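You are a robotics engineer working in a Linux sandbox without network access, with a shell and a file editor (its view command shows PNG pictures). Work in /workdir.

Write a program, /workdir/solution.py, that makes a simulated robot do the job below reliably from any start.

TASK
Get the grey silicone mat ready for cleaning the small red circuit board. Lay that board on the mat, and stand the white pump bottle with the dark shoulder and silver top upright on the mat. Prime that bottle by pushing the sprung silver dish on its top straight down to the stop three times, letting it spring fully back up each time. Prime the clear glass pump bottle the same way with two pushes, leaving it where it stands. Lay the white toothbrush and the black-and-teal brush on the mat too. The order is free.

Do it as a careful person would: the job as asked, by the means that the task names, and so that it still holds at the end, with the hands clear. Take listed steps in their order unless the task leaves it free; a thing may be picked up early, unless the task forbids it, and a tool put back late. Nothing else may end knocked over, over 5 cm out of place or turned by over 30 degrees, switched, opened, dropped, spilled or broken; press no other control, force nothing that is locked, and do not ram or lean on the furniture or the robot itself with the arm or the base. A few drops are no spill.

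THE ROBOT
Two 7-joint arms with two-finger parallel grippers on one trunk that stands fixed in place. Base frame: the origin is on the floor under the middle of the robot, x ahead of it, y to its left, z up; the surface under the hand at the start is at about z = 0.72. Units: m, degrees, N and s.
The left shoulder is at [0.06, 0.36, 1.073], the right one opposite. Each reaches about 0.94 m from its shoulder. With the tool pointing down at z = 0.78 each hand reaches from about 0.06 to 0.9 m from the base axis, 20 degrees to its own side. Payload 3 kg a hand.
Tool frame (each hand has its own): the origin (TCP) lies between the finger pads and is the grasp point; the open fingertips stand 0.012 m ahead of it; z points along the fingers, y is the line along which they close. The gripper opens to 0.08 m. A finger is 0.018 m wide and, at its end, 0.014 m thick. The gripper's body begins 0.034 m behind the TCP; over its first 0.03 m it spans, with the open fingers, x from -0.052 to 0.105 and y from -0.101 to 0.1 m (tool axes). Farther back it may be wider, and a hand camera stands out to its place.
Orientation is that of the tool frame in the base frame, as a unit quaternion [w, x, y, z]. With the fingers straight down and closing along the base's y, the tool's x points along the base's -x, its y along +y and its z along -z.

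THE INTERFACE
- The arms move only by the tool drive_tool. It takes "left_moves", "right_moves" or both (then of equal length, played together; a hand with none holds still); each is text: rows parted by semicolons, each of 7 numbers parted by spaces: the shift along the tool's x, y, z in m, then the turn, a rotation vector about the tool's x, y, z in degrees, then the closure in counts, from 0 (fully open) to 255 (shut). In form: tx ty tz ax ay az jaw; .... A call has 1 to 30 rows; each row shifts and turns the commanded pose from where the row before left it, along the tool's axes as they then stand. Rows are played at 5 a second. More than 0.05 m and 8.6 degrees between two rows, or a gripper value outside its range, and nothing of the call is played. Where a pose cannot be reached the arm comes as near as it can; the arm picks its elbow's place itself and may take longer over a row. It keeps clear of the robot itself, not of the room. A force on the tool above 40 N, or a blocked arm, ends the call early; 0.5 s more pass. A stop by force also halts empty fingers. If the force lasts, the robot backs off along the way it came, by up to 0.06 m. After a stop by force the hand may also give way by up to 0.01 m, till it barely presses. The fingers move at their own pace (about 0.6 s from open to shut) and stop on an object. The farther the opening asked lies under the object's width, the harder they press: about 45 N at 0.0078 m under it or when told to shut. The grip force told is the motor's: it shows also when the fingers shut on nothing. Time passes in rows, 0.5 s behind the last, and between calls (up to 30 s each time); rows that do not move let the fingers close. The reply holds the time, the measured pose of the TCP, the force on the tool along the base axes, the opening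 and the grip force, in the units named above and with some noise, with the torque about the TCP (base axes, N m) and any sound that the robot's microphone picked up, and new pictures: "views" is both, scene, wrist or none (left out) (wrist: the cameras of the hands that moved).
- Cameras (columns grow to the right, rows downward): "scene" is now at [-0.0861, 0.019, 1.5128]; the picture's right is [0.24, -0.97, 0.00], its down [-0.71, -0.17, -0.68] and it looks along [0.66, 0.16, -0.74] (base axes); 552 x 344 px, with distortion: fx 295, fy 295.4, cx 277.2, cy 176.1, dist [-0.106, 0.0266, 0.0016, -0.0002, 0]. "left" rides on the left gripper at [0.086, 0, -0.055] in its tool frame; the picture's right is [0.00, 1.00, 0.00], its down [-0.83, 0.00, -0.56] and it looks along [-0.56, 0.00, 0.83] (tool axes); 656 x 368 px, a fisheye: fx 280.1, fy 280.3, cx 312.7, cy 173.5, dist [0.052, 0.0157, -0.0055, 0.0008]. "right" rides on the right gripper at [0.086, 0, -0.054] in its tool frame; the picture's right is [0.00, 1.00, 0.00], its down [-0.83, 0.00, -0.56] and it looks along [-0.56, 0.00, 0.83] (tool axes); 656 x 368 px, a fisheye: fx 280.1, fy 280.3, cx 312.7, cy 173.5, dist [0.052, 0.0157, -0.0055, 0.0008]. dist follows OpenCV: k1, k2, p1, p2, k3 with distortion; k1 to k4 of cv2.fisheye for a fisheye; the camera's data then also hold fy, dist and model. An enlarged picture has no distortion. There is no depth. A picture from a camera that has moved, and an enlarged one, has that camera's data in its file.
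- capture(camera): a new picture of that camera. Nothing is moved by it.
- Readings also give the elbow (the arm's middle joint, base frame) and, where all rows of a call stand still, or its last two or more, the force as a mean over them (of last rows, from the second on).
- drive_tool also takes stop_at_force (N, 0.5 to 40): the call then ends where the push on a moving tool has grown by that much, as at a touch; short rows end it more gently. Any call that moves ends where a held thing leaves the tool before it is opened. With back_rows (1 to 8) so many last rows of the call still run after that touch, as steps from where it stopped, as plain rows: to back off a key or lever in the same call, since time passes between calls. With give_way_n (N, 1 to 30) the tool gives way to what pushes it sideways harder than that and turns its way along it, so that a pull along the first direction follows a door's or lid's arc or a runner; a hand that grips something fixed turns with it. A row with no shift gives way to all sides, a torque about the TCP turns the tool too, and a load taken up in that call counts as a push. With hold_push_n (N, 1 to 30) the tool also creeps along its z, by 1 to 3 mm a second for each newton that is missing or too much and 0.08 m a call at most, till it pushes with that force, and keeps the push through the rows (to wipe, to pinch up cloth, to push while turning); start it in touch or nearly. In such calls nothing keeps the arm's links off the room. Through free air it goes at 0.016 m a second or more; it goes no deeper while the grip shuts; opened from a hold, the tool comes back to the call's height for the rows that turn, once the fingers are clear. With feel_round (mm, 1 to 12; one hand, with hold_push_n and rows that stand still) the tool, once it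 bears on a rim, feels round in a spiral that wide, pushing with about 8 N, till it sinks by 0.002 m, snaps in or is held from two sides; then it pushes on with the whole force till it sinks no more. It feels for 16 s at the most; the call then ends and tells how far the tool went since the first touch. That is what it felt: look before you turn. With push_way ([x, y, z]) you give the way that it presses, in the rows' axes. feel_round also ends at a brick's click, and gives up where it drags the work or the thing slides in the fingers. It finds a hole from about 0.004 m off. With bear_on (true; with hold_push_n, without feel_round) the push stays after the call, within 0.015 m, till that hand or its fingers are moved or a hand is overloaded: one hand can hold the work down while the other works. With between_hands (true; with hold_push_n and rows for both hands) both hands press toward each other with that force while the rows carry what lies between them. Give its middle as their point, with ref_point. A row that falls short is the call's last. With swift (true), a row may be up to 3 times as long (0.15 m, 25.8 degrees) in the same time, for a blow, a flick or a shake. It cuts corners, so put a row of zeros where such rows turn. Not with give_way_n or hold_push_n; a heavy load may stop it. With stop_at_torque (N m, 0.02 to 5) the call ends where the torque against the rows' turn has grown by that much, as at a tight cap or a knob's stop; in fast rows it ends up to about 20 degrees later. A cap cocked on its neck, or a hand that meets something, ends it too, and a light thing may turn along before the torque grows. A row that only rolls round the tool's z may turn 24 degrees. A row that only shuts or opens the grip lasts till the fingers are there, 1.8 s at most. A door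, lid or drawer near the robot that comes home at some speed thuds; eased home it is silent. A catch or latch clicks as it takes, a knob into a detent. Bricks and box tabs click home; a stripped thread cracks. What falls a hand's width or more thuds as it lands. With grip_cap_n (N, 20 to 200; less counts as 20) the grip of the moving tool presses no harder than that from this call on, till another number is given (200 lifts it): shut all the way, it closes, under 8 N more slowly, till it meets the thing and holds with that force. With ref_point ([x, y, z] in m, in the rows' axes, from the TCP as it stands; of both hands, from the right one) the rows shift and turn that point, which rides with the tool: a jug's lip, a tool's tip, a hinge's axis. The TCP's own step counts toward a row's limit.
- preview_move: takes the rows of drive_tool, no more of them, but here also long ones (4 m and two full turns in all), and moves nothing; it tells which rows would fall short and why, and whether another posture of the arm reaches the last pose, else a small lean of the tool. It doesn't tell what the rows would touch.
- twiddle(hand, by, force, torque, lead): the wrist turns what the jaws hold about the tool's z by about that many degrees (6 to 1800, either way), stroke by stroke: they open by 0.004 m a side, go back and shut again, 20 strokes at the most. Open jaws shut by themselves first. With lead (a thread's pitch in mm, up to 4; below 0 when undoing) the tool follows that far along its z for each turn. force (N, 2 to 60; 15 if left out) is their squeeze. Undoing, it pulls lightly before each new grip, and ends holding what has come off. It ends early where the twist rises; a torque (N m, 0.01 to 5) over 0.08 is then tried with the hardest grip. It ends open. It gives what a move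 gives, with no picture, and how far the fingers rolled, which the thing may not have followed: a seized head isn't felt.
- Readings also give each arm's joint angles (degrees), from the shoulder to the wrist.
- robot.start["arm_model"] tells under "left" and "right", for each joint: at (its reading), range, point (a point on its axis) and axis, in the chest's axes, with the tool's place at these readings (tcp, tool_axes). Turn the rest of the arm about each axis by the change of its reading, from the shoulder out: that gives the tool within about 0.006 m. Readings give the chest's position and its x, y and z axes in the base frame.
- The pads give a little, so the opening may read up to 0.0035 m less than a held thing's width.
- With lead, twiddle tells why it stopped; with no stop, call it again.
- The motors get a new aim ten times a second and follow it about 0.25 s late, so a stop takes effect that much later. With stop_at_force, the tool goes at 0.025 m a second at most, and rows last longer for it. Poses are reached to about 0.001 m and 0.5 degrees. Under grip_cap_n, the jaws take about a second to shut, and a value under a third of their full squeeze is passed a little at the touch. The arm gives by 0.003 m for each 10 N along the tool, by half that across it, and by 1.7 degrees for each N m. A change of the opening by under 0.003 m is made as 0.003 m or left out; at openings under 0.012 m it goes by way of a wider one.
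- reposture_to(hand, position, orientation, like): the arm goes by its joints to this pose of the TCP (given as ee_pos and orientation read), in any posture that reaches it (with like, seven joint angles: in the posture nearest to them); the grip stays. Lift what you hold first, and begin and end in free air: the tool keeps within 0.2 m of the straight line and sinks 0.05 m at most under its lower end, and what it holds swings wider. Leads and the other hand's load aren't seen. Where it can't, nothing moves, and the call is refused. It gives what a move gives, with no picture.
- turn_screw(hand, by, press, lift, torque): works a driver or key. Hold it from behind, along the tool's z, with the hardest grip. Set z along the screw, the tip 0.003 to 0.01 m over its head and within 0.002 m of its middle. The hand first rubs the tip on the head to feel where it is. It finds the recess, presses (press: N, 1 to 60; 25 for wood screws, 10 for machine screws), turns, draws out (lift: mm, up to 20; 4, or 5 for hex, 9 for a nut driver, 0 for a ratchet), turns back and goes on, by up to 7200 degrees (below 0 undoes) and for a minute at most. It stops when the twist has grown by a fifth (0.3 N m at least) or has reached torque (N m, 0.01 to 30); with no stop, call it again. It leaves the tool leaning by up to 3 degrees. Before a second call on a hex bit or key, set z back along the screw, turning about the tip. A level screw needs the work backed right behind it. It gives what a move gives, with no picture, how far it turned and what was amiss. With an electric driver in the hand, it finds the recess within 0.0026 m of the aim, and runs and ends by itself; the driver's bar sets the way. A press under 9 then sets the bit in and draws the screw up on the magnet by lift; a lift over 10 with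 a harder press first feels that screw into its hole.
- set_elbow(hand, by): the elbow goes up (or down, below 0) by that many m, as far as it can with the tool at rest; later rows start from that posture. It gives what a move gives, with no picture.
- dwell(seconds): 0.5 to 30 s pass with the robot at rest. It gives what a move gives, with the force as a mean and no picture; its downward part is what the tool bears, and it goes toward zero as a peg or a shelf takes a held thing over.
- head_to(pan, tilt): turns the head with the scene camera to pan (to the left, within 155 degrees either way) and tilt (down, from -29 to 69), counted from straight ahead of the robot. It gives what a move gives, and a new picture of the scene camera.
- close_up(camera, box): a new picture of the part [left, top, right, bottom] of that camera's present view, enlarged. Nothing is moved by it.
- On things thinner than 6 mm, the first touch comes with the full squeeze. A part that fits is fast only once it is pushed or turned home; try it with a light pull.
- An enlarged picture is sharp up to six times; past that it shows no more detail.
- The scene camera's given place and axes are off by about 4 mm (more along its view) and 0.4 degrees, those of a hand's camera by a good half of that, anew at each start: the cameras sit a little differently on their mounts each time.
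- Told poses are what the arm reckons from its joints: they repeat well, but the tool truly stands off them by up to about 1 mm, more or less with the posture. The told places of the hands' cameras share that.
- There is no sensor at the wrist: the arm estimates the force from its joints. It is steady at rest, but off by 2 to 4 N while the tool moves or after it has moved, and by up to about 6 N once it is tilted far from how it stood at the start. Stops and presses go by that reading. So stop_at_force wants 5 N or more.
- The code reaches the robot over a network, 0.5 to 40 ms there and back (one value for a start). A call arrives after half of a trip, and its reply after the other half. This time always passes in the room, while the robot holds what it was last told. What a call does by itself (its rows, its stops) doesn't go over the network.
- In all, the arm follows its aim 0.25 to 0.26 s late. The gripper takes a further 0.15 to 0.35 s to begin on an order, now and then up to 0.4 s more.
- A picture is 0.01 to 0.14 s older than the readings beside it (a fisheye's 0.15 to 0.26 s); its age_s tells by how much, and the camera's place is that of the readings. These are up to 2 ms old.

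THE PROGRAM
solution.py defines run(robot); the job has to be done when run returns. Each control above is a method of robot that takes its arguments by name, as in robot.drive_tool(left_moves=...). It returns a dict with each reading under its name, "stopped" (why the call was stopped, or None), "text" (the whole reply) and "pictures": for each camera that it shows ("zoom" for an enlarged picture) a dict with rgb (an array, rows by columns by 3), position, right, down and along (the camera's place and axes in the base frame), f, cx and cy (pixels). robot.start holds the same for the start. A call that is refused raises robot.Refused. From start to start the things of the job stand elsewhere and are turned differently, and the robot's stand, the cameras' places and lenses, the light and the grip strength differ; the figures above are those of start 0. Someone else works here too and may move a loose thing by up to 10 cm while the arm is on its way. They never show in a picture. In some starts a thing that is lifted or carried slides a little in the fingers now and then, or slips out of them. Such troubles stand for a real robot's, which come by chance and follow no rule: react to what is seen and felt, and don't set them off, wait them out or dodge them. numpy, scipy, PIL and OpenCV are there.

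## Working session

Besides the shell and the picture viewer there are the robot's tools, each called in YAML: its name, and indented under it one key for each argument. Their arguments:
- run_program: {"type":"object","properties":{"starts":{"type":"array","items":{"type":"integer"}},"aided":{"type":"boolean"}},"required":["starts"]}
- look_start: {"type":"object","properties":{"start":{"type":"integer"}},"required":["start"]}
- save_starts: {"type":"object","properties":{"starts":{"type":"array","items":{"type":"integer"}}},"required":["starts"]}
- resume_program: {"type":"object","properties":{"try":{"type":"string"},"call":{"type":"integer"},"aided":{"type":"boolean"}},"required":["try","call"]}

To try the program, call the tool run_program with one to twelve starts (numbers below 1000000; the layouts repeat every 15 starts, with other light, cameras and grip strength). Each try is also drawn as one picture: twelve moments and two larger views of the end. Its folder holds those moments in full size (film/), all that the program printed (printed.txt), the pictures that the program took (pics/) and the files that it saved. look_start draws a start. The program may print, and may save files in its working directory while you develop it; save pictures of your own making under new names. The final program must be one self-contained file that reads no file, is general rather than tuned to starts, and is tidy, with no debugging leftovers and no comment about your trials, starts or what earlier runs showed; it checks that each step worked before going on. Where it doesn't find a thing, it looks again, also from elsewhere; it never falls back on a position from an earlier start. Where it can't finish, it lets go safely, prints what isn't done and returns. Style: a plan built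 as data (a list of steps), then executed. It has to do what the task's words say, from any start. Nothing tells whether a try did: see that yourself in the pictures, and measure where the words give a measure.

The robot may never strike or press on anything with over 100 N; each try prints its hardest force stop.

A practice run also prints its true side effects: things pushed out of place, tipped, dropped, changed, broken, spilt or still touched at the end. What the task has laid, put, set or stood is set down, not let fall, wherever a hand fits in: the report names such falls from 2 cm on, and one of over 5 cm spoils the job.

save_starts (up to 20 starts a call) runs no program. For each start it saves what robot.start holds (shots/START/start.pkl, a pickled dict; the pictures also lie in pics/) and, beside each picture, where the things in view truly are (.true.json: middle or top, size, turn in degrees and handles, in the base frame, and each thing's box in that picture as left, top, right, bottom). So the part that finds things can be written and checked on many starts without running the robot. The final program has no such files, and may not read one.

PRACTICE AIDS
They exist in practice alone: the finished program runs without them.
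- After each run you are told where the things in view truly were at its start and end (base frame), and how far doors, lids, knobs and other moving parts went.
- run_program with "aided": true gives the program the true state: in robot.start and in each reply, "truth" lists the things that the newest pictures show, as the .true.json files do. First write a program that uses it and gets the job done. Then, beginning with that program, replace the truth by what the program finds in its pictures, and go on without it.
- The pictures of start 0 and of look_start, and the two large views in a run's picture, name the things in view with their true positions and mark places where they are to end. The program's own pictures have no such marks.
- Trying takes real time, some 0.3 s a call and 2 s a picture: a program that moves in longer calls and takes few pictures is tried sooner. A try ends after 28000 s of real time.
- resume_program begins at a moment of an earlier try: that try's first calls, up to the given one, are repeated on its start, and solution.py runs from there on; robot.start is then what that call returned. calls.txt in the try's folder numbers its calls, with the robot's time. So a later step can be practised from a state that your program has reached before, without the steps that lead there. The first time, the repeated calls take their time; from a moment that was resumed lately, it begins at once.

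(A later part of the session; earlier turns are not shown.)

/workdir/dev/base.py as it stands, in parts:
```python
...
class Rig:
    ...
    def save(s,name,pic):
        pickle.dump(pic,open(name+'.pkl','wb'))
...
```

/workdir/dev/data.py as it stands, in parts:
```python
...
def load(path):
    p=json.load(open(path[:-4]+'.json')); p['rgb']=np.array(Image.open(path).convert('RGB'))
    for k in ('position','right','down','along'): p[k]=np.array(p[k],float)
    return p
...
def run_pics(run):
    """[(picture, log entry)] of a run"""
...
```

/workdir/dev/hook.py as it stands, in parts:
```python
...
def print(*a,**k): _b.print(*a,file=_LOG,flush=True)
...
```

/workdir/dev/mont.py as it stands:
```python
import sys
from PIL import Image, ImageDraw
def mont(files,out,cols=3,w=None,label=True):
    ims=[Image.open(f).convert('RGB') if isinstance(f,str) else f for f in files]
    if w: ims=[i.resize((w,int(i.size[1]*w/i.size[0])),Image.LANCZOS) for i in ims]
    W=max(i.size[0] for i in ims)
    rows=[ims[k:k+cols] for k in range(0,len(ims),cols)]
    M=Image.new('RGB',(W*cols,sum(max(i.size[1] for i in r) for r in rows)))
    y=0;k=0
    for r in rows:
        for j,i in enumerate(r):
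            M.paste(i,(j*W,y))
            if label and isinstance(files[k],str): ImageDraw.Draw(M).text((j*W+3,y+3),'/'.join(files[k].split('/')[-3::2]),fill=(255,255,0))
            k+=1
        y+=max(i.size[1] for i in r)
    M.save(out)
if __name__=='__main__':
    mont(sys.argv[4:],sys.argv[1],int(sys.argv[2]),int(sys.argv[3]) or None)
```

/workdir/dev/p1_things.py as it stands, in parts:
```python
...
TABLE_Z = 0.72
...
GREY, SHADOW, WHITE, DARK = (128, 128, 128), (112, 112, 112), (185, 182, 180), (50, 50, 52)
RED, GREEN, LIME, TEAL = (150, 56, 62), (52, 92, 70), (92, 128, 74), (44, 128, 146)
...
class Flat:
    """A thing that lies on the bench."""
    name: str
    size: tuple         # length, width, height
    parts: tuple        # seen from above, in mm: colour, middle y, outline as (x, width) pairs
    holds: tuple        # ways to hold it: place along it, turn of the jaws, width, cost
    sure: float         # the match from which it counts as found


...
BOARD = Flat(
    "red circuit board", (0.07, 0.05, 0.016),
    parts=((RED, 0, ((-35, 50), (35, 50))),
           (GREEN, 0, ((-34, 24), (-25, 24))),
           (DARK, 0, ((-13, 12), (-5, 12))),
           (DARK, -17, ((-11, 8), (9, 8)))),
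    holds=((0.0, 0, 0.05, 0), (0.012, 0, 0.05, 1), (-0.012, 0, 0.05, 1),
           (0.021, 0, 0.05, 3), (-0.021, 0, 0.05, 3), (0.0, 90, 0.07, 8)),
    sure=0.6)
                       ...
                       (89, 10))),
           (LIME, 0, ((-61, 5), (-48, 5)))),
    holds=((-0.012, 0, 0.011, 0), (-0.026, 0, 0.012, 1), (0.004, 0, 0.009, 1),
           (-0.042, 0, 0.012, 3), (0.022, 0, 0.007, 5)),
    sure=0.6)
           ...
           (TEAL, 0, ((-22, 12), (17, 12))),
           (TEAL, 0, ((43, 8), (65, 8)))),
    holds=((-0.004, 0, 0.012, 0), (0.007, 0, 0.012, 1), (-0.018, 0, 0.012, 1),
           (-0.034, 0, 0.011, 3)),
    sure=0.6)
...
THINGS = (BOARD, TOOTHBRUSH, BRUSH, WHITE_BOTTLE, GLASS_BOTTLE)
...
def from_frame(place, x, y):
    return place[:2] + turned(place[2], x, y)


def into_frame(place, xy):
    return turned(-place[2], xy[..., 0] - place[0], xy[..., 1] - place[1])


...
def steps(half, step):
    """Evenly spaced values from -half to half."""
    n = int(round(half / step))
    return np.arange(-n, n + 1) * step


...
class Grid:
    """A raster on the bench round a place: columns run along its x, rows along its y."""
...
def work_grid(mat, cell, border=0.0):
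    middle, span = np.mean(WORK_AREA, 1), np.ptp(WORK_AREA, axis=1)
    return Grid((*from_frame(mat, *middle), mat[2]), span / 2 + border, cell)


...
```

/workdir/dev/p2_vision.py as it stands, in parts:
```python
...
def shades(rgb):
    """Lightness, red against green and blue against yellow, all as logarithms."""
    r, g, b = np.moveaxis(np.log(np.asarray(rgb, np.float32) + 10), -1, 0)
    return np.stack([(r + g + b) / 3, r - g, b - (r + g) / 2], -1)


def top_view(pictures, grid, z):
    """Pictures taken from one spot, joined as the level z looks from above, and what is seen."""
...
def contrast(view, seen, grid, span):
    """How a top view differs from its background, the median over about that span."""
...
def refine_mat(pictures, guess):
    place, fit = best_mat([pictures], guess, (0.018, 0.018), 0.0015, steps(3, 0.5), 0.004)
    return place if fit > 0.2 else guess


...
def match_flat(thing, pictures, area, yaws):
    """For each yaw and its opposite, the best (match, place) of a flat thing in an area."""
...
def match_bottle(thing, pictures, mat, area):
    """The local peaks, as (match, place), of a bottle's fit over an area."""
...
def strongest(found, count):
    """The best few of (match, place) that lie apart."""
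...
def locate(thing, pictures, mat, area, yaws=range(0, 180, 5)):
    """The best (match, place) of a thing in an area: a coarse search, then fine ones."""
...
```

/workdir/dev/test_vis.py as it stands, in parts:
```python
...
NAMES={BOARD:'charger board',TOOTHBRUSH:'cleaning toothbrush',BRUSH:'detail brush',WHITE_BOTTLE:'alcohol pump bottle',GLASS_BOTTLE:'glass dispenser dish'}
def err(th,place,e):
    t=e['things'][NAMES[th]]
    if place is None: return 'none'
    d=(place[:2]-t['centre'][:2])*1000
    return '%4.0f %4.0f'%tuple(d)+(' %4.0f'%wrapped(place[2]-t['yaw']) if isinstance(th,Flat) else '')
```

```bash
cd /workdir && cat dev/p2_vision.py
```

```text
# ------------------------------------------------------------------ vision


def project(picture, points):
    """The pixels of points in a picture, and whether the picture shows them."""
    axes = np.array([picture["right"], picture["down"], picture["along"]], np.float32)
    x, y, z = np.moveaxis((points - picture["position"]).astype(np.float32) @ axes.T, -1, 0)
    model, k = picture.get("model"), picture.get("dist")
    shown = z > 0.4 * np.hypot(x, y)
    u, v = x / np.maximum(z, 1e-3), y / np.maximum(z, 1e-3)
    if model == "fisheye":
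        r = np.maximum(np.hypot(u, v), 1e-6)
        angle = np.arctan(r)
        scale = angle * np.polyval([*k[::-1], 1], angle ** 2) / r
        u, v = u * scale, v * scale
    elif model == "radial":
        r2 = u * u + v * v
        shown &= r2 < 3
        scale = np.polyval([k[4], k[1], k[0], 1], r2)
        u, v = (u * scale + 2 * k[2] * u * v + k[3] * (r2 + 2 * u * u),
                v * scale + 2 * k[3] * u * v + k[2] * (r2 + 2 * v * v))
    column = picture["cx"] + picture["f"] * u
    row = picture["cy"] + picture.get("fy", picture["f"]) * v
    height, width = picture["rgb"].shape[:2]
    shown &= (column >= 0) & (column <= width - 1) & (row >= 0) & (row <= height - 1)
    return np.stack([column, row], -1).astype(np.float32), shown


def pixel_size(picture, xy):
    """About how much of the bench one pixel covers at a point."""
    ray = np.array([xy[0], xy[1], TABLE_Z]) - picture["position"]
    return max(ray @ picture["along"], 0.05) / picture["f"]


def shades(rgb):
    """Lightness, red against green and blue against yellow, all as logarithms."""
    r, g, b = np.moveaxis(np.log(np.asarray(rgb, np.float32) + 10), -1, 0)
    return np.stack([(r + g + b) / 3, r - g, b - (r + g) / 2], -1)


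def top_view(pictures, grid, z):
    """Pictures taken from one spot, joined as the level z looks from above, and what is seen."""
    points = at_height(grid.points(), z)
    total, weight = np.zeros((*grid.shape, 3), np.float32), np.zeros(grid.shape, np.float32)
    for picture in pictures:
        pixels, shown = project(picture, points)
        if not shown.any():
            continue
        blur = max(0.4 * grid.cell / pixel_size(picture, grid.place), 0.4)
        smooth = cv2.GaussianBlur(picture["rgb"].astype(np.float32), (0, 0), blur)
        view = shades(cv2.remap(smooth, pixels, None, cv2.INTER_LINEAR))
        shared = shown & (weight > 0)
        if shared.any():        # each picture has its own exposure
            view += np.median(total[shared] / weight[shared, None] - view[shared], 0)
        to_border = np.minimum(pixels, np.array(smooth.shape[1::-1]) - pixels).min(-1)
        share = np.where(shown, to_border + 1, 0).astype(np.float32)
        total += view * share[..., None]
        weight += share
    seen = weight > 0
    view = total / np.maximum(weight, 1e-6)[..., None]
    if seen.any():
        view[~seen] = np.median(view[seen], 0)
    return view, seen


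def contrast(view, seen, grid, span):
    """How a top view differs from its background, the median over about that span."""
    middle, gain = np.median(view, (0, 1)), np.float32([50, 150, 150])
    coded = np.clip((view - middle) * gain + 128.5, 0, 255).astype(np.uint8)
    background = cv2.medianBlur(coded, 2 * int(span / grid.cell / 2) + 1).astype(np.float32)
    difference = np.clip(view - middle - (background - 128) / gain, -1.2, 1.2)
    return difference * seen[..., None]


def mat_fit(pictures, grid, places, gap):
    """How well the mat's edges show at places: a darker, bluer inside against the table."""
    along_x, along_y = np.linspace(-0.18, 0.18, 16), np.linspace(0.05, 0.33, 10)
    edge = np.concatenate([pairs(along_x, [MAT_HALF[1]]), pairs([MAT_HALF[0]], along_y),
                           pairs([-MAT_HALF[0]], along_y)])
    outward = np.repeat([(0, 1), (1, 0), (-1, 0)], (16, 10, 10), 0)
    view, seen = top_view(pictures, grid, TABLE_Z + MAT_THICKNESS / 2)
    view[~seen] = np.nan

    def shade(offset):
        spots = edge + outward * offset
        return grid.sample(view, places[:, None, :2] + turned(places[:, 2:], *spots.T))

    step = shade(-gap) - shade(gap)
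    fit = np.exp(-0.5 * (((step - (-0.36, 0.02, 0.11)) / (0.17, 0.06, 0.06)) ** 2).sum(-1))
    if gap > -TABLE_FRONT - MAT_HALF[0]:     # in front, such a gap reaches over the table's edge
        fit[:, -10:] = np.clip(step[:, -10:, 0], 0, 1) * fit[:, :16].mean(1, keepdims=True)
    return np.nan_to_num(fit).mean(1)


def best_mat(views, guess, half, step, yaws, gap):
    """The best place for the mat near a guess, and its fit in the view that shows it best."""
    grid = Grid(guess, np.add(half, 0.45), min(step, gap / 2))
    shifts = pairs(steps(half[0], step), steps(half[1], step))
    places = guess + np.concatenate([at_height(shifts, yaw) for yaw in yaws])
    fits = np.array([mat_fit(pictures, grid, places, gap) for pictures in views])
    total = fits.sum(0)
    near_best = (total > 0.95 * total.max()) & (
        np.hypot(*(places - places[total.argmax()])[:, :2].T) < 0.02)
    if not near_best.any():
        return guess, 0.0
    return places[near_best].mean(0), fits[:, total.argmax()].max()


def find_mat(pictures):
    """The mat's place from wide pictures taken from anywhere, or None."""
    views = [[picture] for picture in pictures]
    place, _ = best_mat(views, np.array([0.6, -0.35, 0]), (0.35, 0.55), 0.012, steps(12, 4), 0.018)
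    place, fit = best_mat(views, place, (0.024, 0.024), 0.003, steps(4, 1), 0.006)
    return place if fit > 0.2 else None


def refine_mat(pictures, guess):
    place, fit = best_mat([pictures], guess, (0.018, 0.018), 0.0015, steps(3, 0.5), 0.004)
    return place if fit > 0.2 else guess


def flat_pattern(thing, cell):
    """A flat thing with a strip of bench round it, as contrast of zero mean and unit length."""
    grid = Grid((0, 0, 0), np.add(thing.size[:2], 0.014) / 2, cell)
    fine = 5
    canvas = np.full((grid.shape[0] * fine, grid.shape[1] * fine, 3), GREY, np.uint8)
    for colour, y, outline in thing.parts:
        corners = ([(x, y + width / 2) for x, width in outline]
                   + [(x, y - width / 2) for x, width in outline[::-1]])
        index = (grid.index(np.array(corners) / 1000) + 0.5) * fine - 0.5
        cv2.fillPoly(canvas, [np.rint(index).astype(np.int32)], colour)
    small = cv2.resize(canvas, grid.shape[::-1], interpolation=cv2.INTER_AREA)
    pattern = cv2.GaussianBlur(shades(small), (0, 0), 0.6)
    pattern -= pattern.mean((0, 1))
    return pattern / np.linalg.norm(pattern)


def match_flat(thing, pictures, area, yaws):
    """For each yaw and its opposite, the best (match, place) of a flat thing in an area."""
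    reach = thing.size[0] / 2 + 0.03
    grid = Grid(area.place, (area.xs[-1] + reach, area.ys[-1] + reach), area.cell)
    image = contrast(*top_view(pictures, grid, TABLE_Z + 0.007), grid, 0.11)
    pattern = flat_pattern(thing, grid.cell)
    rows, columns = pattern.shape[:2]
    corners = from_frame(area.place, *pairs(area.xs[[0, -1]], area.ys[[0, -1]]).T)
    found = []
    for yaw in yaws:
        frame = np.array([*area.place[:2], yaw])
        middles = Grid(frame, np.abs(into_frame(frame, corners)).max(0), grid.cell)
        window = Grid(frame, (middles.xs[-1] + columns // 2 * grid.cell,
                              middles.ys[-1] + rows // 2 * grid.cell), grid.cell)
        patch = cv2.remap(image, grid.index(window.points()).astype(np.float32), None,
                          cv2.INTER_LINEAR)
        spread = cv2.blur(patch * patch, (columns, rows)) - cv2.blur(patch, (columns, rows)) ** 2
        spread = spread.sum(-1)[rows // 2:-(rows // 2), columns // 2:-(columns // 2)]
        norm = np.sqrt((spread + 0.04 ** 2) * rows * columns)       # faint patterns don't count
        points = middles.points()
        allowed = (np.abs(into_frame(area.place, points)) <= (area.xs[-1], area.ys[-1])).all(-1)
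        for turn, drawn in ((0, pattern), (180, pattern[::-1, ::-1].copy())):
            match = cv2.matchTemplate(patch, drawn, cv2.TM_CCORR) / norm * allowed
            best = np.unravel_index(match.argmax(), match.shape)
            found.append((match[best], np.array([*points[best], wrapped(yaw + turn)])))
    return found


def edge_field(picture, blur):
    """The direction of the picture's edges as a doubled angle, weighted by their clarity."""
    light = cv2.GaussianBlur(shades(picture["rgb"])[..., 0], (0, 0), max(blur / 2, 0.7))
    gy, gx = np.gradient(light * max(blur, 1.4))
    tensor = cv2.GaussianBlur(np.stack([gx * gx - gy * gy, 2 * gx * gy, gx * gx + gy * gy], -1),
                              (0, 0), max(blur * 0.7, 0.7))
    return tensor[..., :2] / (tensor[..., 2:] + 0.05 ** 2), light


def bottle_fit(thing, picture, mat, spots, blur):
    """How well a bottle's outline and tones show in a picture if it stands at those spots."""
    marks = [(h, r, a) for h, r, arc in thing.rims for a in np.arange(7.5 - arc, arc, 15)]
    marks += [(h, r, a) for low, high, r in thing.walls
              for h in np.arange(low, high, 9) for a in (-84, 84)]
    field, light = edge_field(picture, blur / pixel_size(picture, spots.mean(0)))
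    towards = picture["position"][:2] - spots
    facing = np.degrees(np.arctan2(towards[:, 1], towards[:, 0]))[:, None]
    floor = floor_z(mat, spots)[:, None]

    def pixels(height, radius, angle):
        xy = spots[:, None] + turned(facing + angle, radius / 1000, 0)
        return project(picture, at_height(xy, floor + height / 1000))

    height, radius, angle = np.array(marks).T
    here, shown = pixels(height, radius, angle)
    tx, ty = np.moveaxis(pixels(height, radius, angle + 2)[0] - here, -1, 0)
    edges = cv2.remap(field, here, None, cv2.INTER_LINEAR)
    along = (edges[..., 0] * (ty * ty - tx * tx) - edges[..., 1] * 2 * tx * ty)
    fit = (shown * along / (tx * tx + ty * ty + 1e-12)).mean(1)
    if thing.dark_band:
        dark, bright = (cv2.remap(light, pixels(h, r, steps(60, 15))[0], None, cv2.INTER_LINEAR)
                        for h, r in thing.dark_band)
        fit *= 0.6 + 0.4 * np.clip((bright - dark) / 0.5, 0, 1).mean(1)
    return fit


def match_bottle(thing, pictures, mat, area):
    """The local peaks, as (match, place), of a bottle's fit over an area."""
    points = area.points()
    match = np.zeros(area.shape, np.float32)
    for picture in pictures:
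        shown = project(picture, at_height(points, TABLE_Z + thing.size[2]))[1]
        if shown.any():
            parts = np.array_split(points[shown], shown.sum() // 8000 + 1)
            fit = [bottle_fit(thing, picture, mat, spots, 0.6 * area.cell) for spots in parts]
            match[shown] = np.maximum(match[shown], np.concatenate(fit))
    peaks = (match >= cv2.dilate(match, area.disc(0.012))) & (match > 0)
    return list(zip(match[peaks], at_height(points[peaks], 0.0)))


def strongest(found, count):
    """The best few of (match, place) that lie apart."""
    kept = []
    for match, place in sorted(found, key=lambda entry: -entry[0]):
        if len(kept) < count and all(np.hypot(*(place - p)[:2]) > 0.02 for _, p in kept):
            kept.append((match, place))
    return kept


def locate(thing, pictures, mat, area, yaws=range(0, 180, 5)):
    """The best (match, place) of a thing in an area: a coarse search, then fine ones."""
    found = [(0.0, None)]
    if isinstance(thing, Bottle):
        for _, guess in strongest(match_bottle(thing, pictures, mat, area), 5):
            found += match_bottle(thing, pictures, mat, Grid(guess, (0.005, 0.005), 0.001))
    else:
        for _, guess in strongest(match_flat(thing, pictures, area, yaws), 4):
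            found += match_flat(thing, pictures, Grid(guess, (0.012, 0.005), 0.001),
                                guess[2] + steps(4, 1))
    return max(found, key=lambda entry: entry[0])
```

```bash
cd /workdir && cat dev/base.py dev/hook.py dev/data.py dev/test_vis.py dev/collect.py; nproc; free -g
```

```text
import numpy as np, cv2, pickle
from scipy.spatial.transform import Rotation as Rot

def quat_to_R(q): return Rot.from_quat([q[1],q[2],q[3],q[0]]).as_matrix()
def R_to_quat(R):
    q=Rot.from_matrix(R).as_quat(); return [float(q[3]),float(q[0]),float(q[1]),float(q[2])]
DOWN=np.diag([-1.,1.,-1.])
def tool_R(yaw=0.,pitch=0.):
    # pitch>0: fingers point forward (away from camera side)
    return Rot.from_euler('z',yaw,degrees=True).as_matrix()@Rot.from_euler('y',-pitch,degrees=True).as_matrix()@DOWN
class Rig:
    def __init__(s,robot):
        s.r=robot; s.last=dict(robot.start); s.jaw={'left':0,'right':0}; s.n=0
    def take(s,rep):
        s.last.update({k:v for k,v in rep.items()}); return rep
    def pose(s,h): return np.array(s.last[h+'_ee_pos'],float),quat_to_R(s.last[h+'_orientation'])
    def rows(s,h,p,R,step=0.04,turn=8.,jaw=None):
        p0,R0=s.pose(h); p=np.array(p,float)
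        rv=Rot.from_matrix(R0.T@R).as_rotvec()
        n=int(max(1,np.ceil(np.linalg.norm(p-p0)/step),np.ceil(np.degrees(np.linalg.norm(rv))/turn)))
        out=[];Rc=R0
        for i in range(n):
            d=Rc.T@((p-p0)/n); a=np.degrees(rv/n)
            out.append('%.5f %.5f %.5f %.3f %.3f %.3f %d'%(*d,*a,s.jaw[h]))
            Rc=Rc@Rot.from_rotvec(rv/n).as_matrix()
        return out
    def move(s,h,p,R=None,step=0.04,**kw):
        if R is None: R=s.pose(h)[1]
        rows=s.rows(h,p,R,step)
        for i in range(0,len(rows),30):
            rep=s.take(s.r.drive_tool(**{h+'_moves':';'.join(rows[i:i+30])},**kw))
            if rep['stopped']: break
        p1,R1=s.pose(h)
        print('move',h,np.round(p,4),'err',np.round(p1-p,4),round(np.degrees(Rot.from_matrix(R1.T@R).magnitude()),2),'F',rep[h+'_contact_force'],'J',rep[h+'_joint angles'],rep['stopped'],'t',rep['time_s'])
        return rep
    def grip(s,h,jaw,**kw):
        s.jaw[h]=jaw
        rep=s.take(s.r.drive_tool(**{h+'_moves':'0 0 0 0 0 0 %d'%jaw},**kw))
        print('grip',h,jaw,rep[h+'_grip_width'],rep[h+'_grasp_force'],rep[h+'_contact_force'],rep['stopped'],'t',rep['time_s'])
        return rep
    def save(s,name,pic):
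        pickle.dump(pic,open(name+'.pkl','wb'))
def project(pic,P):
    P=np.asarray(P,float); d=P-np.array(pic['position'])
    x=d@np.array(pic['right']);y=d@np.array(pic['down']);z=d@np.array(pic['along'])
    k=pic.get('dist'); m=pic.get('model')
    if m=='fisheye':
        r=np.hypot(x,y)+1e-12; t=np.arctan2(r,z); t2=t*t
        td=t*(1+t2*(k[0]+t2*(k[1]+t2*(k[2]+t2*k[3])))); u=x/r*td; v=y/r*td
    else:
        u=x/z;v=y/z
        if k is not None and m=='radial':
            r2=u*u+v*v; g=1+r2*(k[0]+r2*(k[1]+r2*k[4]))
            u,v=u*g+2*k[2]*u*v+k[3]*(r2+2*u*u), v*g+k[2]*(r2+2*v*v)+2*k[3]*u*v
    return np.stack([pic['cx']+pic['f']*u,pic['cy']+pic.get('fy',pic['f'])*v],-1)
def zoom_at(g,cam,P,half):
    pic=g.r.capture(camera=cam)['pictures'][cam]
    u,v=project(pic,P)
    rep=g.r.close_up(camera=cam,box=[int(u-half*1.5),int(v-half),int(u+half*1.5),int(v+half)])
    return rep
def truth(rep): return {t['name']:t for t in rep['truth']}

# ---- development only: log the truth beside every picture ----
import json as _json, builtins as _b
_LOG=open('log.txt','w')
def print(*a,**k): _b.print(*a,file=_LOG,flush=True)
class _Spy:
    def __init__(s, robot):
        s._r=robot; s.start=robot.start; s.Refused=robot.Refused; s.n=0; s.log=[]; s.truth={}; s.tag=''
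        s._see(robot.start)
    def _see(s, rep):
        for t in rep.get('truth',[]) or []: s.truth[t['name']]=t
        for cam,p in (rep.get('pictures') or {}).items():
            s.log.append({'n':s.n,'cam':cam,'key':[float(p['f']),float(p['cx'])]+[float(v) for v in p['position']],'tag':s.tag,'seen':[t['name'] for t in rep.get('truth',[])],'things':{n:{k:t.get(k) for k in('centre','yaw','tilt','now')} for n,t in s.truth.items()}})
            _json.dump(s.log,open('truthlog.json','w'))
    def __getattr__(s, name):
        f=getattr(s._r,name)
        def call(**kw):
            s.n+=1
            rep=f(**kw); s._see(rep); return rep
        return call
import json, glob, pickle, numpy as np, cv2, os
from PIL import Image
def load(path):
    p=json.load(open(path[:-4]+'.json')); p['rgb']=np.array(Image.open(path).convert('RGB'))
    for k in ('position','right','down','along'): p[k]=np.array(p[k],float)
    return p
def shot_truth(s):
    T={}
    for c in ['scene','left','right']:
        for t in json.load(open(f'/workdir/shots/{s}/pics/000_{c}.true.json'))['things']: T[t['name']]=t
    return T
def run_pics(run):
    """[(picture, log entry)] of a run"""
    log=json.load(open(run+'/truthlog.json')); out=[]; used=set()
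    for f in sorted(glob.glob(run+'/pics/*.png')):
        j=json.load(open(f[:-4]+'.json')); key=np.array([j['f'],j['cx']]+j['position'])
        for i,e in enumerate(log):
            if i not in used and 'key' in e and np.abs(np.array(e['key'])-key).max()<2e-4:
                used.add(i); out.append((f,e)); break
    return out
import sys,time; sys.path.insert(0,'/workdir/dev')
from data import *
exec(open('/workdir/dev/p1_things.py').read()+open('/workdir/dev/p2_vision.py').read())
NAMES={BOARD:'charger board',TOOTHBRUSH:'cleaning toothbrush',BRUSH:'detail brush',WHITE_BOTTLE:'alcohol pump bottle',GLASS_BOTTLE:'glass dispenser dish'}
def err(th,place,e):
    t=e['things'][NAMES[th]]
    if place is None: return 'none'
    d=(place[:2]-t['centre'][:2])*1000
    return '%4.0f %4.0f'%tuple(d)+(' %4.0f'%wrapped(place[2]-t['yaw']) if isinstance(th,Flat) else '')
def zoom(g,cam,C,half,hz=(0.72,0.72)):
    pic=g.last['pictures'][cam] if cam in g.last['pictures'] else None
    P=np.array([[C[0]+a*half[0],C[1]+b*half[1],z] for a in(-1,0,1) for b in(-1,0,1) for z in hz])
    uv=project(g.cam[cam],P); h,w=g.cam[cam]['rgb'].shape[:2]
    lo=np.maximum(uv.min(0),0); hi=np.minimum(uv.max(0),[w,h])
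    rep=g.r.close_up(camera=cam,box=[int(lo[0]),int(lo[1]),int(hi[0]),int(hi[1])]); print(' zoom',g.r.n,lo.round(),hi.round(),rep['text'][:12])
def run(robot):
    robot=_Spy(robot); g=Rig(robot); g.cam={}
    T=robot.truth; M=np.array(T['silicone work mat']['centre']); M[2]=0
    def mv(h,p,R,view=False):
        rep=g.move(h,p,R,views='wrist' if view else 'none')
        if view: g.cam[h]=rep['pictures'][h]
    def park(h): mv(h,[0.36,0.42 if h=='left' else -0.42,1.35],tool_R(0,0))
    def where(): print('   T',[(n[:7],np.round(np.array(T[n]['centre'][:2])-M[:2],3).tolist(),T[n].get('yaw')) for n in ['charger board','alcohol pump bottle','cleaning toothbrush','detail brush','glass dispenser dish'] if n in T])
    where()
    park('right'); park('left')
    robot.tag='head'
    C=M+[0,0.45,0.72]; d=C-[-0.09,0,1.5]
    g.cam['scene']=robot.head_to(pan=float(np.degrees(np.arctan2(d[1],d[0]))),tilt=float(np.degrees(np.arctan2(-d[2],np.hypot(d[0],d[1])))))['pictures']['scene']
    for y in (0.25,0.65): zoom(g,'scene',M+[0,y,0],(0.2,0.22),(0.72,0.85))
    h='left' if M[1]+0.5>-0.05 else 'right'
    robot.tag='survey'
    mv(h,M+[-0.07,0.5,1.15],tool_R(0,-7),True)
    for y in (0.25,0.5,0.75): zoom(g,h,M+[-0.01,y,0],(0.19,0.13),(0.72,0.85))
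    where()
    for n in ['charger board','cleaning toothbrush','detail brush','alcohol pump bottle','glass dispenser dish']:
        C=np.array(T[n]['centre']); robot.tag='hover '+n
        hh='right' if 'glass' in n else ('left' if C[1]>-0.05 else 'right')
        if hh!=h: mv(h,g.pose(h)[0]*[1,1,0]+[0,0,1.0],g.pose(h)[1]); park(h); h=hh
        sh=np.array([0.06,0.36 if h=='left' else -0.36]); az=np.degrees(np.arctan2(*(C[:2]-sh)[::-1])); r=np.linalg.norm(C[:2]-sh)
        if 'bottle' in n or 'glass' in n:
            yaw=az if 'bottle' in n else -10; tilt=0 if r<0.77 else 22
            back=np.array([np.cos(np.radians(az)),np.sin(np.radians(az)),0])*0.02
            if 'glass' in n: g.grip(h,255); mv(h,[C[0]-0.12,C[1],1.0],tool_R(yaw,tilt))
            mv(h,np.array([C[0],C[1],0.93])-back,tool_R(yaw,tilt),True); zoom(g,h,C,(0.05,0.05),(0.72,0.85))
        else:
            yaw=(T[n]['yaw']-az+90)%180-90+az
            mv(h,[C[0],C[1],0.88],tool_R(yaw,0),True); zoom(g,h,C,(0.09,0.09))
        where()
    mv(h,g.pose(h)[0]+[-0.1,0,0.05],g.pose(h)[1])
2
               total        used        free      shared  buff/cache   available
Mem:               3           0           3           0           0           3
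Swap:              0           0           0
```

View /workdir/start0/pics/000_scene.png

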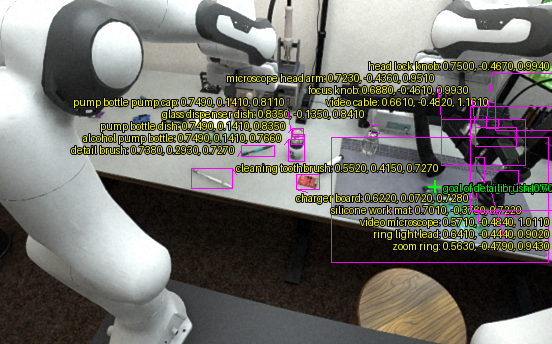

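```bash
cd /workdir && sed -i 's/(step - (-0.36, 0.02, 0.11)) \/ (0.17, 0.06, 0.06)/(step - (-0.31, 0.015, 0.065)) \/ (0.13, 0.05, 0.05)/' dev/p2_vision.py && cat > dev/t_locate.py <<'EOF'
exec(open('/workdir/dev/test_vis.py').read())
import glob
for run in sorted(glob.glob('/workdir/runs/005_start*')):
    P=run_pics(run)
    sv=[(load(f),e) for f,e in P if e['tag']=='survey']
    e=sv[-1][1]; M=e['things']['silicone work mat']['centre']
    pics=[p for p,_ in sv]
    t=time.time(); mat=refine_mat(pics,np.array([M[0]+0.006,M[1]-0.005,0.7]))
    print(run[-8:],'mat err',np.round((mat[:2]-M[:2])*1000,1),round(mat[2],2),'%.1fs'%(time.time()-t),[p['rgb'].shape[:2] for p in pics])
    for th in THINGS:
        t=time.time()
        area=work_grid(mat,0.003)
        m,pl=locate(th,pics[1:],mat,area)
        print('   %-22s %.2f'%(th.name,m),err(th,pl,e),'%.1fs'%(time.time()-t))
EOF
python3 dev/t_locate.py
```

```text
5_start1 mat err [-6.4 -0.1] -0.55 0.4s [(368, 656), (656, 656), (656, 656), (656, 656)]
   red circuit board      0.84   -3   -1    1 1.8s
   white toothbrush       0.71   -2   -0    0 2.1s
   black-and-teal brush   0.85   -4   -3   -1 2.0s
   white pump bottle      0.80   -1   -1 2.2s
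   glass pump bottle      0.59    1   -3 1.7s
_start12 mat err [-4.9  0. ] -0.62 0.3s [(368, 656), (656, 656), (656, 656), (656, 656)]
   red circuit board      0.66   -1   -0    0 1.8s
   white toothbrush       0.82   -1    1    0 1.9s
   black-and-teal brush   0.92   -1    0   -1 2.0s
   white pump bottle      0.78   -2   -1 1.9s
   glass pump bottle      0.57   -0   -3 1.5s
_start13 mat err [3.  0.6] -0.18 0.3s [(368, 656), (656, 656), (656, 656), (656, 656)]
   red circuit board      0.42   12  -13  -78 1.8s
   white toothbrush       0.79    3   -0    0 2.1s
   black-and-teal brush   0.81    3   -2    0 1.9s
   white pump bottle      0.80    6    1 2.1s
   glass pump bottle      0.63    9   -4 1.6s
5_start2 mat err [-3.  -2.8] -0.3 0.3s [(368, 656), (656, 656), (656, 656), (656, 656)]
   red circuit board      0.76   -1   -4   -2 1.7s
   white toothbrush       0.79   -2   -0    0 2.1s
   black-and-teal brush   0.90   -1   -2    0 2.1s
   white pump bottle      0.79    2   -3 2.3s
   glass pump bottle      0.60    4   -9 1.8s
5_start4 mat err [-1.5  0.6] -0.55 0.3s [(368, 656), (656, 656), (656, 656), (656, 656)]
   red circuit board      0.80    1   -2    1 1.8s
   white toothbrush       0.86    1   -1    0 2.2s
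   black-and-teal brush   0.87    0   -3    1 1.9s
   white pump bottle      0.73    1   -1 1.7s
   glass pump bottle      0.58    2   -3 1.7s
5_start5 mat err [0.2 0.6] -0.55 0.3s [(368, 656), (656, 656), (656, 656), (656, 656)]
   red circuit board      0.78    2   -1   -1 1.7s
   white toothbrush       0.71    4   -3    0 2.0s
   black-and-teal brush   0.84    3   -4    0 1.9s
   white pump bottle      0.79    3   -2 1.9s
   glass pump bottle      0.65    2   -2 1.4s
5_start6 mat err [ 2.5 -1.5] -0.47 0.3s [(368, 656), (656, 656), (656, 656), (656, 656)]
   red circuit board      0.69    3   -1   -1 1.8s
   white toothbrush       0.60    6   -0    0 2.1s
   black-and-teal brush   0.87    4   -2    0 1.9s
   white pump bottle      0.79    6   -0 2.0s
   glass pump bottle      0.58   10   -9 1.4s
5_start8 mat err [2.4 2.5] -0.1 0.3s [(368, 656), (656, 656), (656, 656), (656, 656)]
   red circuit board      0.49    2    1    1 1.8s
   white toothbrush       0.81    4    1    1 2.1s
   black-and-teal brush   0.80    2   -3    0 2.0s
   white pump bottle      0.75    4    1 2.0s
   glass pump bottle      0.57    8    0 1.9s
```

```bash
cd /workdir && cat > dev/t_top.py <<'EOF'
exec(open('/workdir/dev/test_vis.py').read())
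import glob
out=[]
for s in sys.argv[1:]:
    run='/workdir/runs/005_start'+s
    P=run_pics(run)
    sv=[(load(f),e) for f,e in P if e['tag']=='survey']
    e=sv[-1][1]; M=e['things']['silicone work mat']['centre']
    pics=[p for p,_ in sv]
    mat=np.array([M[0],M[1],0.])
    g=work_grid(mat,0.001)
    v,seen=top_view(pics[1:],g,TABLE_Z+0.007)
    l=v[...,0]; rg=v[...,1]; by=v[...,2]
    m=l-by/3; r=m+rg/2; gg=m-rg/2; b=m+by
    im=np.clip(np.exp(np.stack([r,gg,b],-1))-10,0,255).astype(np.uint8)
    out.append(np.rot90(im[::-1],1))
Image.fromarray(np.concatenate(out,0)).save('/tmp/top.png')
EOF
python3 dev/t_top.py 8 13
```

```text
(no output)
```

View /tmp/top.png

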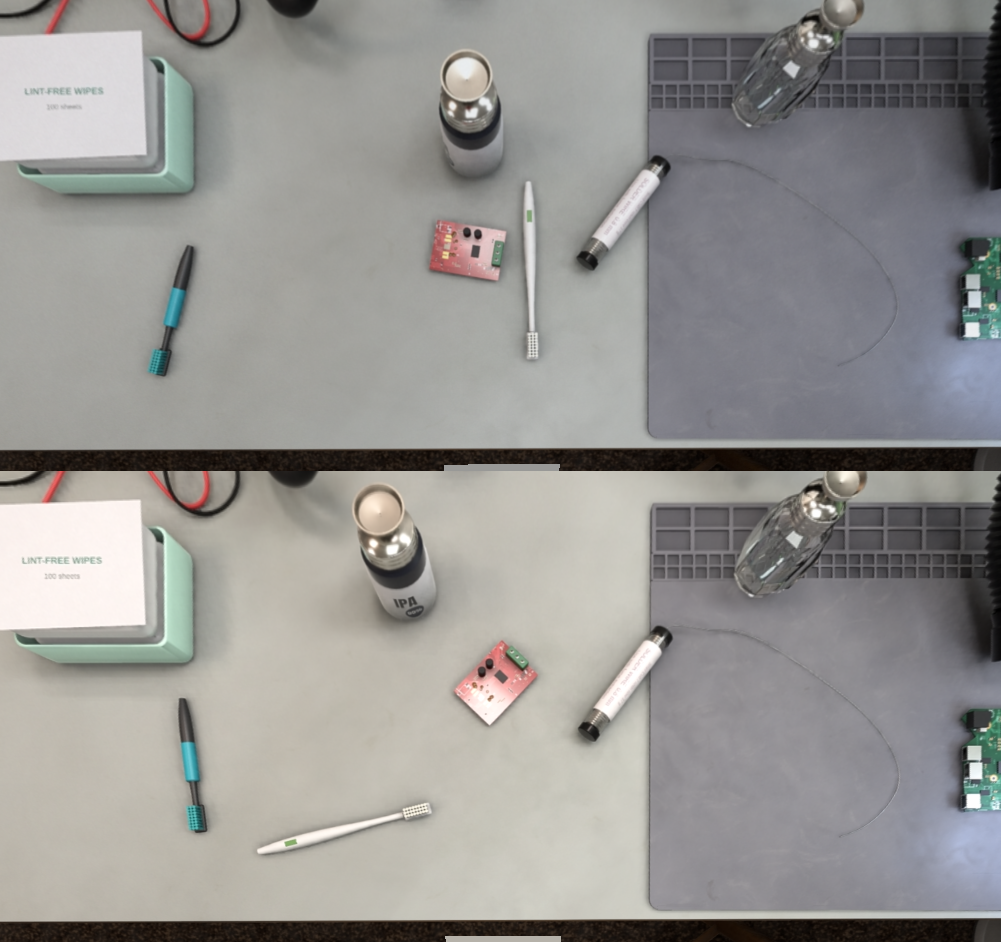

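```bash
cd /workdir && cat > dev/t_hover.py <<'EOF'
exec(open('/workdir/dev/test_vis.py').read())
import glob
fs=[]
for run in sorted(glob.glob('/workdir/runs/005_start*')):
    P=run_pics(run); line=run[-7:]
    for th in THINGS:
        sv=[(load(f),e,f) for f,e in P if e['tag']=='hover '+NAMES[th]]
        e=sv[-1][1]; M=e['things']['silicone work mat']['centre']; mat=np.array([M[0],M[1],0.])
        T=e['things'][NAMES[th]]
        guess=np.array([T['centre'][0]+0.005,T['centre'][1]-0.004,(T['yaw'] or 0)+3])
        if th is BOARD: fs.append(sv[-1][2])
        t=time.time()
        m,pl=locate(th,[sv[-1][0]],mat,Grid(guess,(0.03,0.03),0.002))
        line+=' | %.2f'%m+err(th,pl,e)
    print(line)
open('/tmp/fs','w').write(' '.join(fs))
EOF
python3 dev/t_hover.py; python3 dev/mont.py /tmp/m.png 4 320 $(cat /tmp/fs)
```

```text
_start1 | 0.56  -3    0    0 | 0.78  -1    2    0 | 0.91  -2    1   -1 | 0.70  -4   -1 | 0.61   2   -1
start12 | 0.79   3    3   -1 | 0.77  -0    0    0 | 0.89  -1    1    0 | 0.67  -1    1 | 0.62   7   -1
start13 | 0.44   5   -4    0 | 0.72   2   -3    0 | 0.90   4   -0    0 | 0.68   4    0 | 0.59   3   -3
_start2 | 0.58  -0    0    0 | 0.69  -1   -0   -1 | 0.90   0   -1    0 | 0.64  -2   -1 | 0.63   1    2
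_start4 | 0.41  -0    1    0 | 0.74  -1   -2    0 | 0.90  -1   -1    0 | 0.72  -1   -0 | 0.58   4    1
_start5 | 0.86   3    3   -1 | 0.57  -1   -4    0 | 0.91   3   -0    0 | 0.72   4   -1 | 0.62   4    2
_start6 | 0.74   4   -0   -1 | 0.75   4    2    0 | 0.92   4   -2    0 | 0.68   3    2 | 0.56   1    3
_start8 | 0.78   1   -2    1 | 0.77   4    2    1 | 0.91   4    3    0 | 0.66   6   -1 | 0.64   5    2
```

View /tmp/m.png

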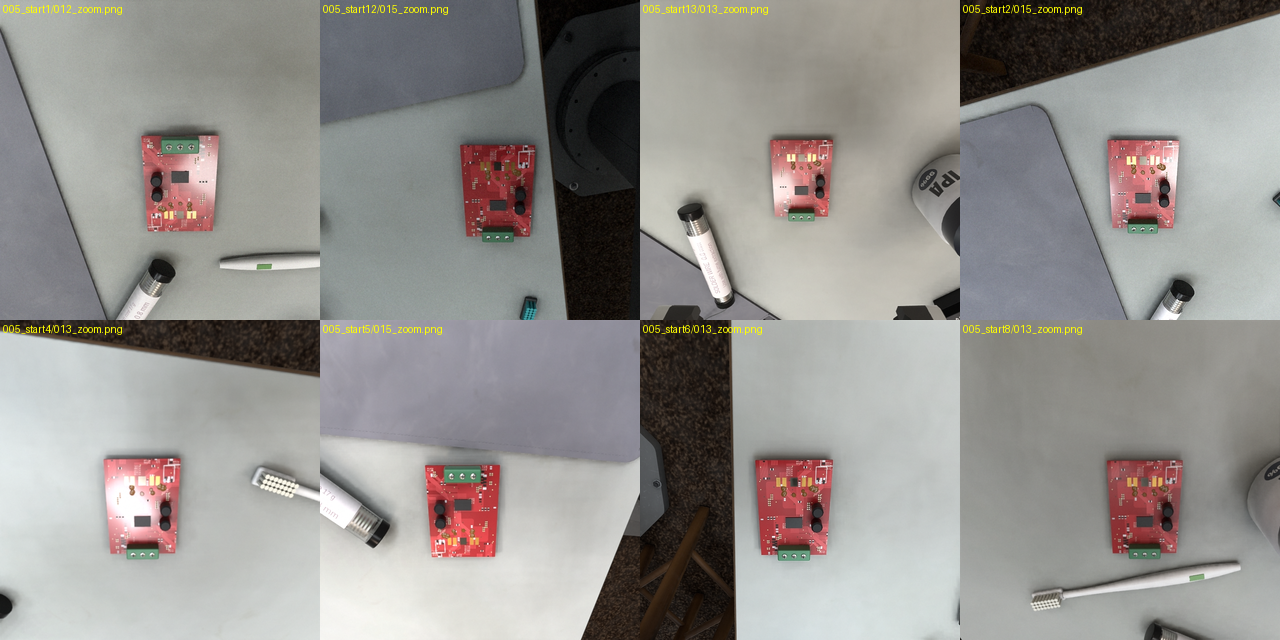

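```bash
cd /workdir && python3 - <<'EOF'
import re
p=open('dev/p1_things.py').read()
p=p.replace("""    holds: tuple        # ways to hold it: place along it, turn of the jaws, width, cost
""","""    limits: tuple       # the contrast in each shade beyond which more doesn't count
    holds: tuple        # ways to hold it: place along it, turn of the jaws, width, cost
""")
p=p.replace("""           (DARK, -17, ((-11, 8), (9, 8)))),
""","""           (DARK, -17, ((-11, 8), (9, 8)))),
    limits=(0.08, 0.25, 0.05),
""")
p=p.replace("""           (LIME, 0, ((-61, 5), (-48, 5)))),
""","""           (LIME, 0, ((-61, 5), (-48, 5)))),
    limits=(0.4, 0.6, 0.6),
""")
p=p.replace("""           (TEAL, 0, ((43, 8), (65, 8)))),
""","""           (TEAL, 0, ((43, 8), (65, 8)))),
    limits=(0.8, 1.2, 0.8),
""")
open('dev/p1_things.py','w').write(p)
p=open('dev/p2_vision.py').read()
p=p.replace("""    difference = np.clip(view - middle - (background - 128) / gain, -1.2, 1.2)
    return difference * seen[..., None]
""","""    return (view - middle - (background - 128) / gain) * seen[..., None]


def limited(difference, limits):
    return (np.tanh(difference / limits) * limits).astype(np.float32)
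""")
p=p.replace("""    pattern = cv2.GaussianBlur(shades(small), (0, 0), 0.6)
""","""    pattern = limited(cv2.GaussianBlur(shades(small), (0, 0), 0.6) - shades(GREY), thing.limits)
""")
p=p.replace("""    image = contrast(*top_view(pictures, grid, TABLE_Z + 0.007), grid, 0.11)
""","""    view, seen = top_view(pictures, grid, TABLE_Z + 0.007)
    image = limited(contrast(view, seen, grid, 0.11), thing.limits)
""")
open('dev/p2_vision.py','w').write(p)
EOF
cat > dev/t_locate.py <<'EOF'
exec(open('/workdir/dev/test_vis.py').read())
import glob
def best_false(th,pics,mat,area,true):
    g=area
    # candidates by tiles, away from the truth
    found=[]
    if isinstance(th,Bottle): found=match_bottle(th,pics,mat,area)
    else:
        for x in (-0.11,0.12):
            for y in np.arange(0.1,1,0.2):
                found+=match_flat(th,pics,Grid((*from_frame(mat,x,y),mat[2]),(0.12,0.1),0.003),range(0,180,5))
    found=[f for f in found if np.hypot(*(f[1][:2]-true))>0.07]
    res=[]
    for _,guess in strongest(found,4):
        if isinstance(th,Bottle): res+=match_bottle(th,pics,mat,Grid(guess,(0.005,0.005),0.001))
        else: res+=match_flat(th,pics,Grid(guess,(0.012,0.005),0.001),guess[2]+steps(4,1))
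    m,p=max(res,key=lambda e:e[0])
    return '%.2f at %s'%(m,np.round(into_frame(mat,p[:2]),2))
for run in sorted(glob.glob('/workdir/runs/005_start*')):
    P=run_pics(run)
    sv=[(load(f),e) for f,e in P if e['tag']=='survey']
    e=sv[-1][1]; M=e['things']['silicone work mat']['centre']
    pics=[p for p,_ in sv]
    t=time.time(); mat=refine_mat(pics,np.array([M[0]+0.006,M[1]-0.005,0.7]))
    print(run[-8:],'mat err',np.round((mat[:2]-M[:2])*1000,1),round(mat[2],2))
    for th in THINGS:
        t=time.time()
        area=work_grid(mat,0.003)
        m,pl=locate(th,pics[1:],mat,area)
        print('   %-22s %.2f'%(th.name,m),err(th,pl,e),'   false',best_false(th,pics[1:],mat,area,np.array(e['things'][NAMES[th]]['centre'][:2])))
EOF
python3 dev/t_hover.py; python3 dev/t_locate.py
```

```text
_start1 | 0.72  -2    0    0 | 0.80  -1    2    0 | 0.92  -2    1   -1 | 0.70  -4   -1 | 0.61   2   -1
start12 | 0.80   3    3    0 | 0.79  -0    0    0 | 0.90  -1    1    0 | 0.67  -1    1 | 0.62   7   -1
start13 | 0.59   6   -5    0 | 0.74   2   -3    0 | 0.91   4   -0    0 | 0.68   4    0 | 0.59   3   -3
_start2 | 0.69   1    0    0 | 0.73  -1   -0   -1 | 0.91   0   -1    0 | 0.64  -2   -1 | 0.63   1    2
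_start4 | 0.53   1   -0    0 | 0.76  -2   -2    0 | 0.91  -1   -1    0 | 0.72  -1   -0 | 0.58   4    1
_start5 | 0.86   3    3    1 | 0.65  -1   -4    0 | 0.92   3   -0    0 | 0.72   4   -1 | 0.62   4    2
_start6 | 0.77   4   -1   -1 | 0.76   4    2    0 | 0.93   4   -2    0 | 0.68   3    2 | 0.56   1    3
_start8 | 0.80   1   -2    1 | 0.78   4    2    1 | 0.92   4    3    0 | 0.66   6   -1 | 0.64   5    2
5_start1 mat err [-6.4 -0.1] -0.55
   red circuit board      0.86   -3   -1    1    false 0.44 at [-0.24  0.05]
   white toothbrush       0.74   -2   -0    0    false 0.49 at [-0.21  0.13]
   black-and-teal brush   0.87   -4   -3   -1    false 0.33 at [-0.04  0.01]
   white pump bottle      0.80   -1   -1    false 0.26 at [0.14 0.23]
   glass pump bottle      0.59    1   -3    false 0.48 at [0.09 0.53]
_start12 mat err [-4.9  0. ] -0.62
   red circuit board      0.77   -2   -0    0    false 0.48 at [-0.24  0.62]
   white toothbrush       0.82   -1    1    0    false 0.51 at [-0.21  0.15]
   black-and-teal brush   0.93   -1    0   -1    false 0.32 at [-0.04  0.01]
   white pump bottle      0.78   -2   -1    false 0.24 at [0.14 0.23]
   glass pump bottle      0.57   -0   -3    false 0.46 at [0.04 0.49]
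_start13 mat err [3.  0.6] -0.18
   red circuit board      0.51    6   -2    1    false 0.35 at [-0.23  0.43]
   white toothbrush       0.80    3   -0    0    false 0.50 at [-0.21  0.17]
   black-and-teal brush   0.83    3   -2    0    false 0.34 at [-0.04  0.01]
   white pump bottle      0.80    6    1    false 0.26 at [0.14 0.23]
   glass pump bottle      0.63    9   -4    false 0.48 at [0.11 0.59]
5_start2 mat err [-3.  -2.8] -0.3
   red circuit board      0.79   -1   -4   -2    false 0.35 at [0.09 0.86]
   white toothbrush       0.80   -2   -0    0    false 0.49 at [-0.21  0.15]
   black-and-teal brush   0.91   -1   -2    0    false 0.33 at [-0.04  0.01]
   white pump bottle      0.79    2   -3    false 0.26 at [0.14 0.23]
   glass pump bottle      0.60    4   -9    false 0.48 at [0.1 0.5]
5_start4 mat err [-1.5  0.6] -0.55
   red circuit board      0.83    2   -1    0    false 0.34 at [0.08 0.86]
   white toothbrush       0.86    1   -1    0    false 0.50 at [-0.21  0.16]
   black-and-teal brush   0.88    0   -3    1    false 0.34 at [-0.05  0.01]
   white pump bottle      0.73    1   -1    false 0.24 at [0.14 0.23]
   glass pump bottle      0.58    2   -3    false 0.41 at [0.08 0.56]
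5_start5 mat err [0.2 0.6] -0.55
   red circuit board      0.78    2   -2    1    false 0.34 at [-0.06  0.77]
   white toothbrush       0.75    4   -2    0    false 0.50 at [-0.21  0.16]
   black-and-teal brush   0.86    3   -4    0    false 0.33 at [-0.05  0.01]
   white pump bottle      0.79    3   -2    false 0.28 at [0.14 0.23]
   glass pump bottle      0.65    2   -2    false 0.48 at [0.09 0.58]
5_start6 mat err [ 2.5 -1.5] -0.47
   red circuit board      0.78    4   -1   -1    false 0.34 at [0.09 0.86]
   white toothbrush       0.63    6   -0    0    false 0.50 at [-0.21  0.15]
   black-and-teal brush   0.90    4   -2    0    false 0.34 at [0.   0.72]
   white pump bottle      0.79    6   -0    false 0.28 at [0.14 0.23]
   glass pump bottle      0.58   10   -9    false 0.46 at [0.07 0.6 ]
5_start8 mat err [2.4 2.5] -0.1
   red circuit board      0.65    3    1    1    false 0.34 at [0.09 0.86]
   white toothbrush       0.80    4    1    1    false 0.50 at [-0.21  0.15]
   black-and-teal brush   0.82    2   -3   -1    false 0.34 at [-0.04  0.01]
   white pump bottle      0.75    4    1    false 0.24 at [0.1  0.98]
   glass pump bottle      0.57    8    0    false 0.44 at [0.08 0.53]
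```

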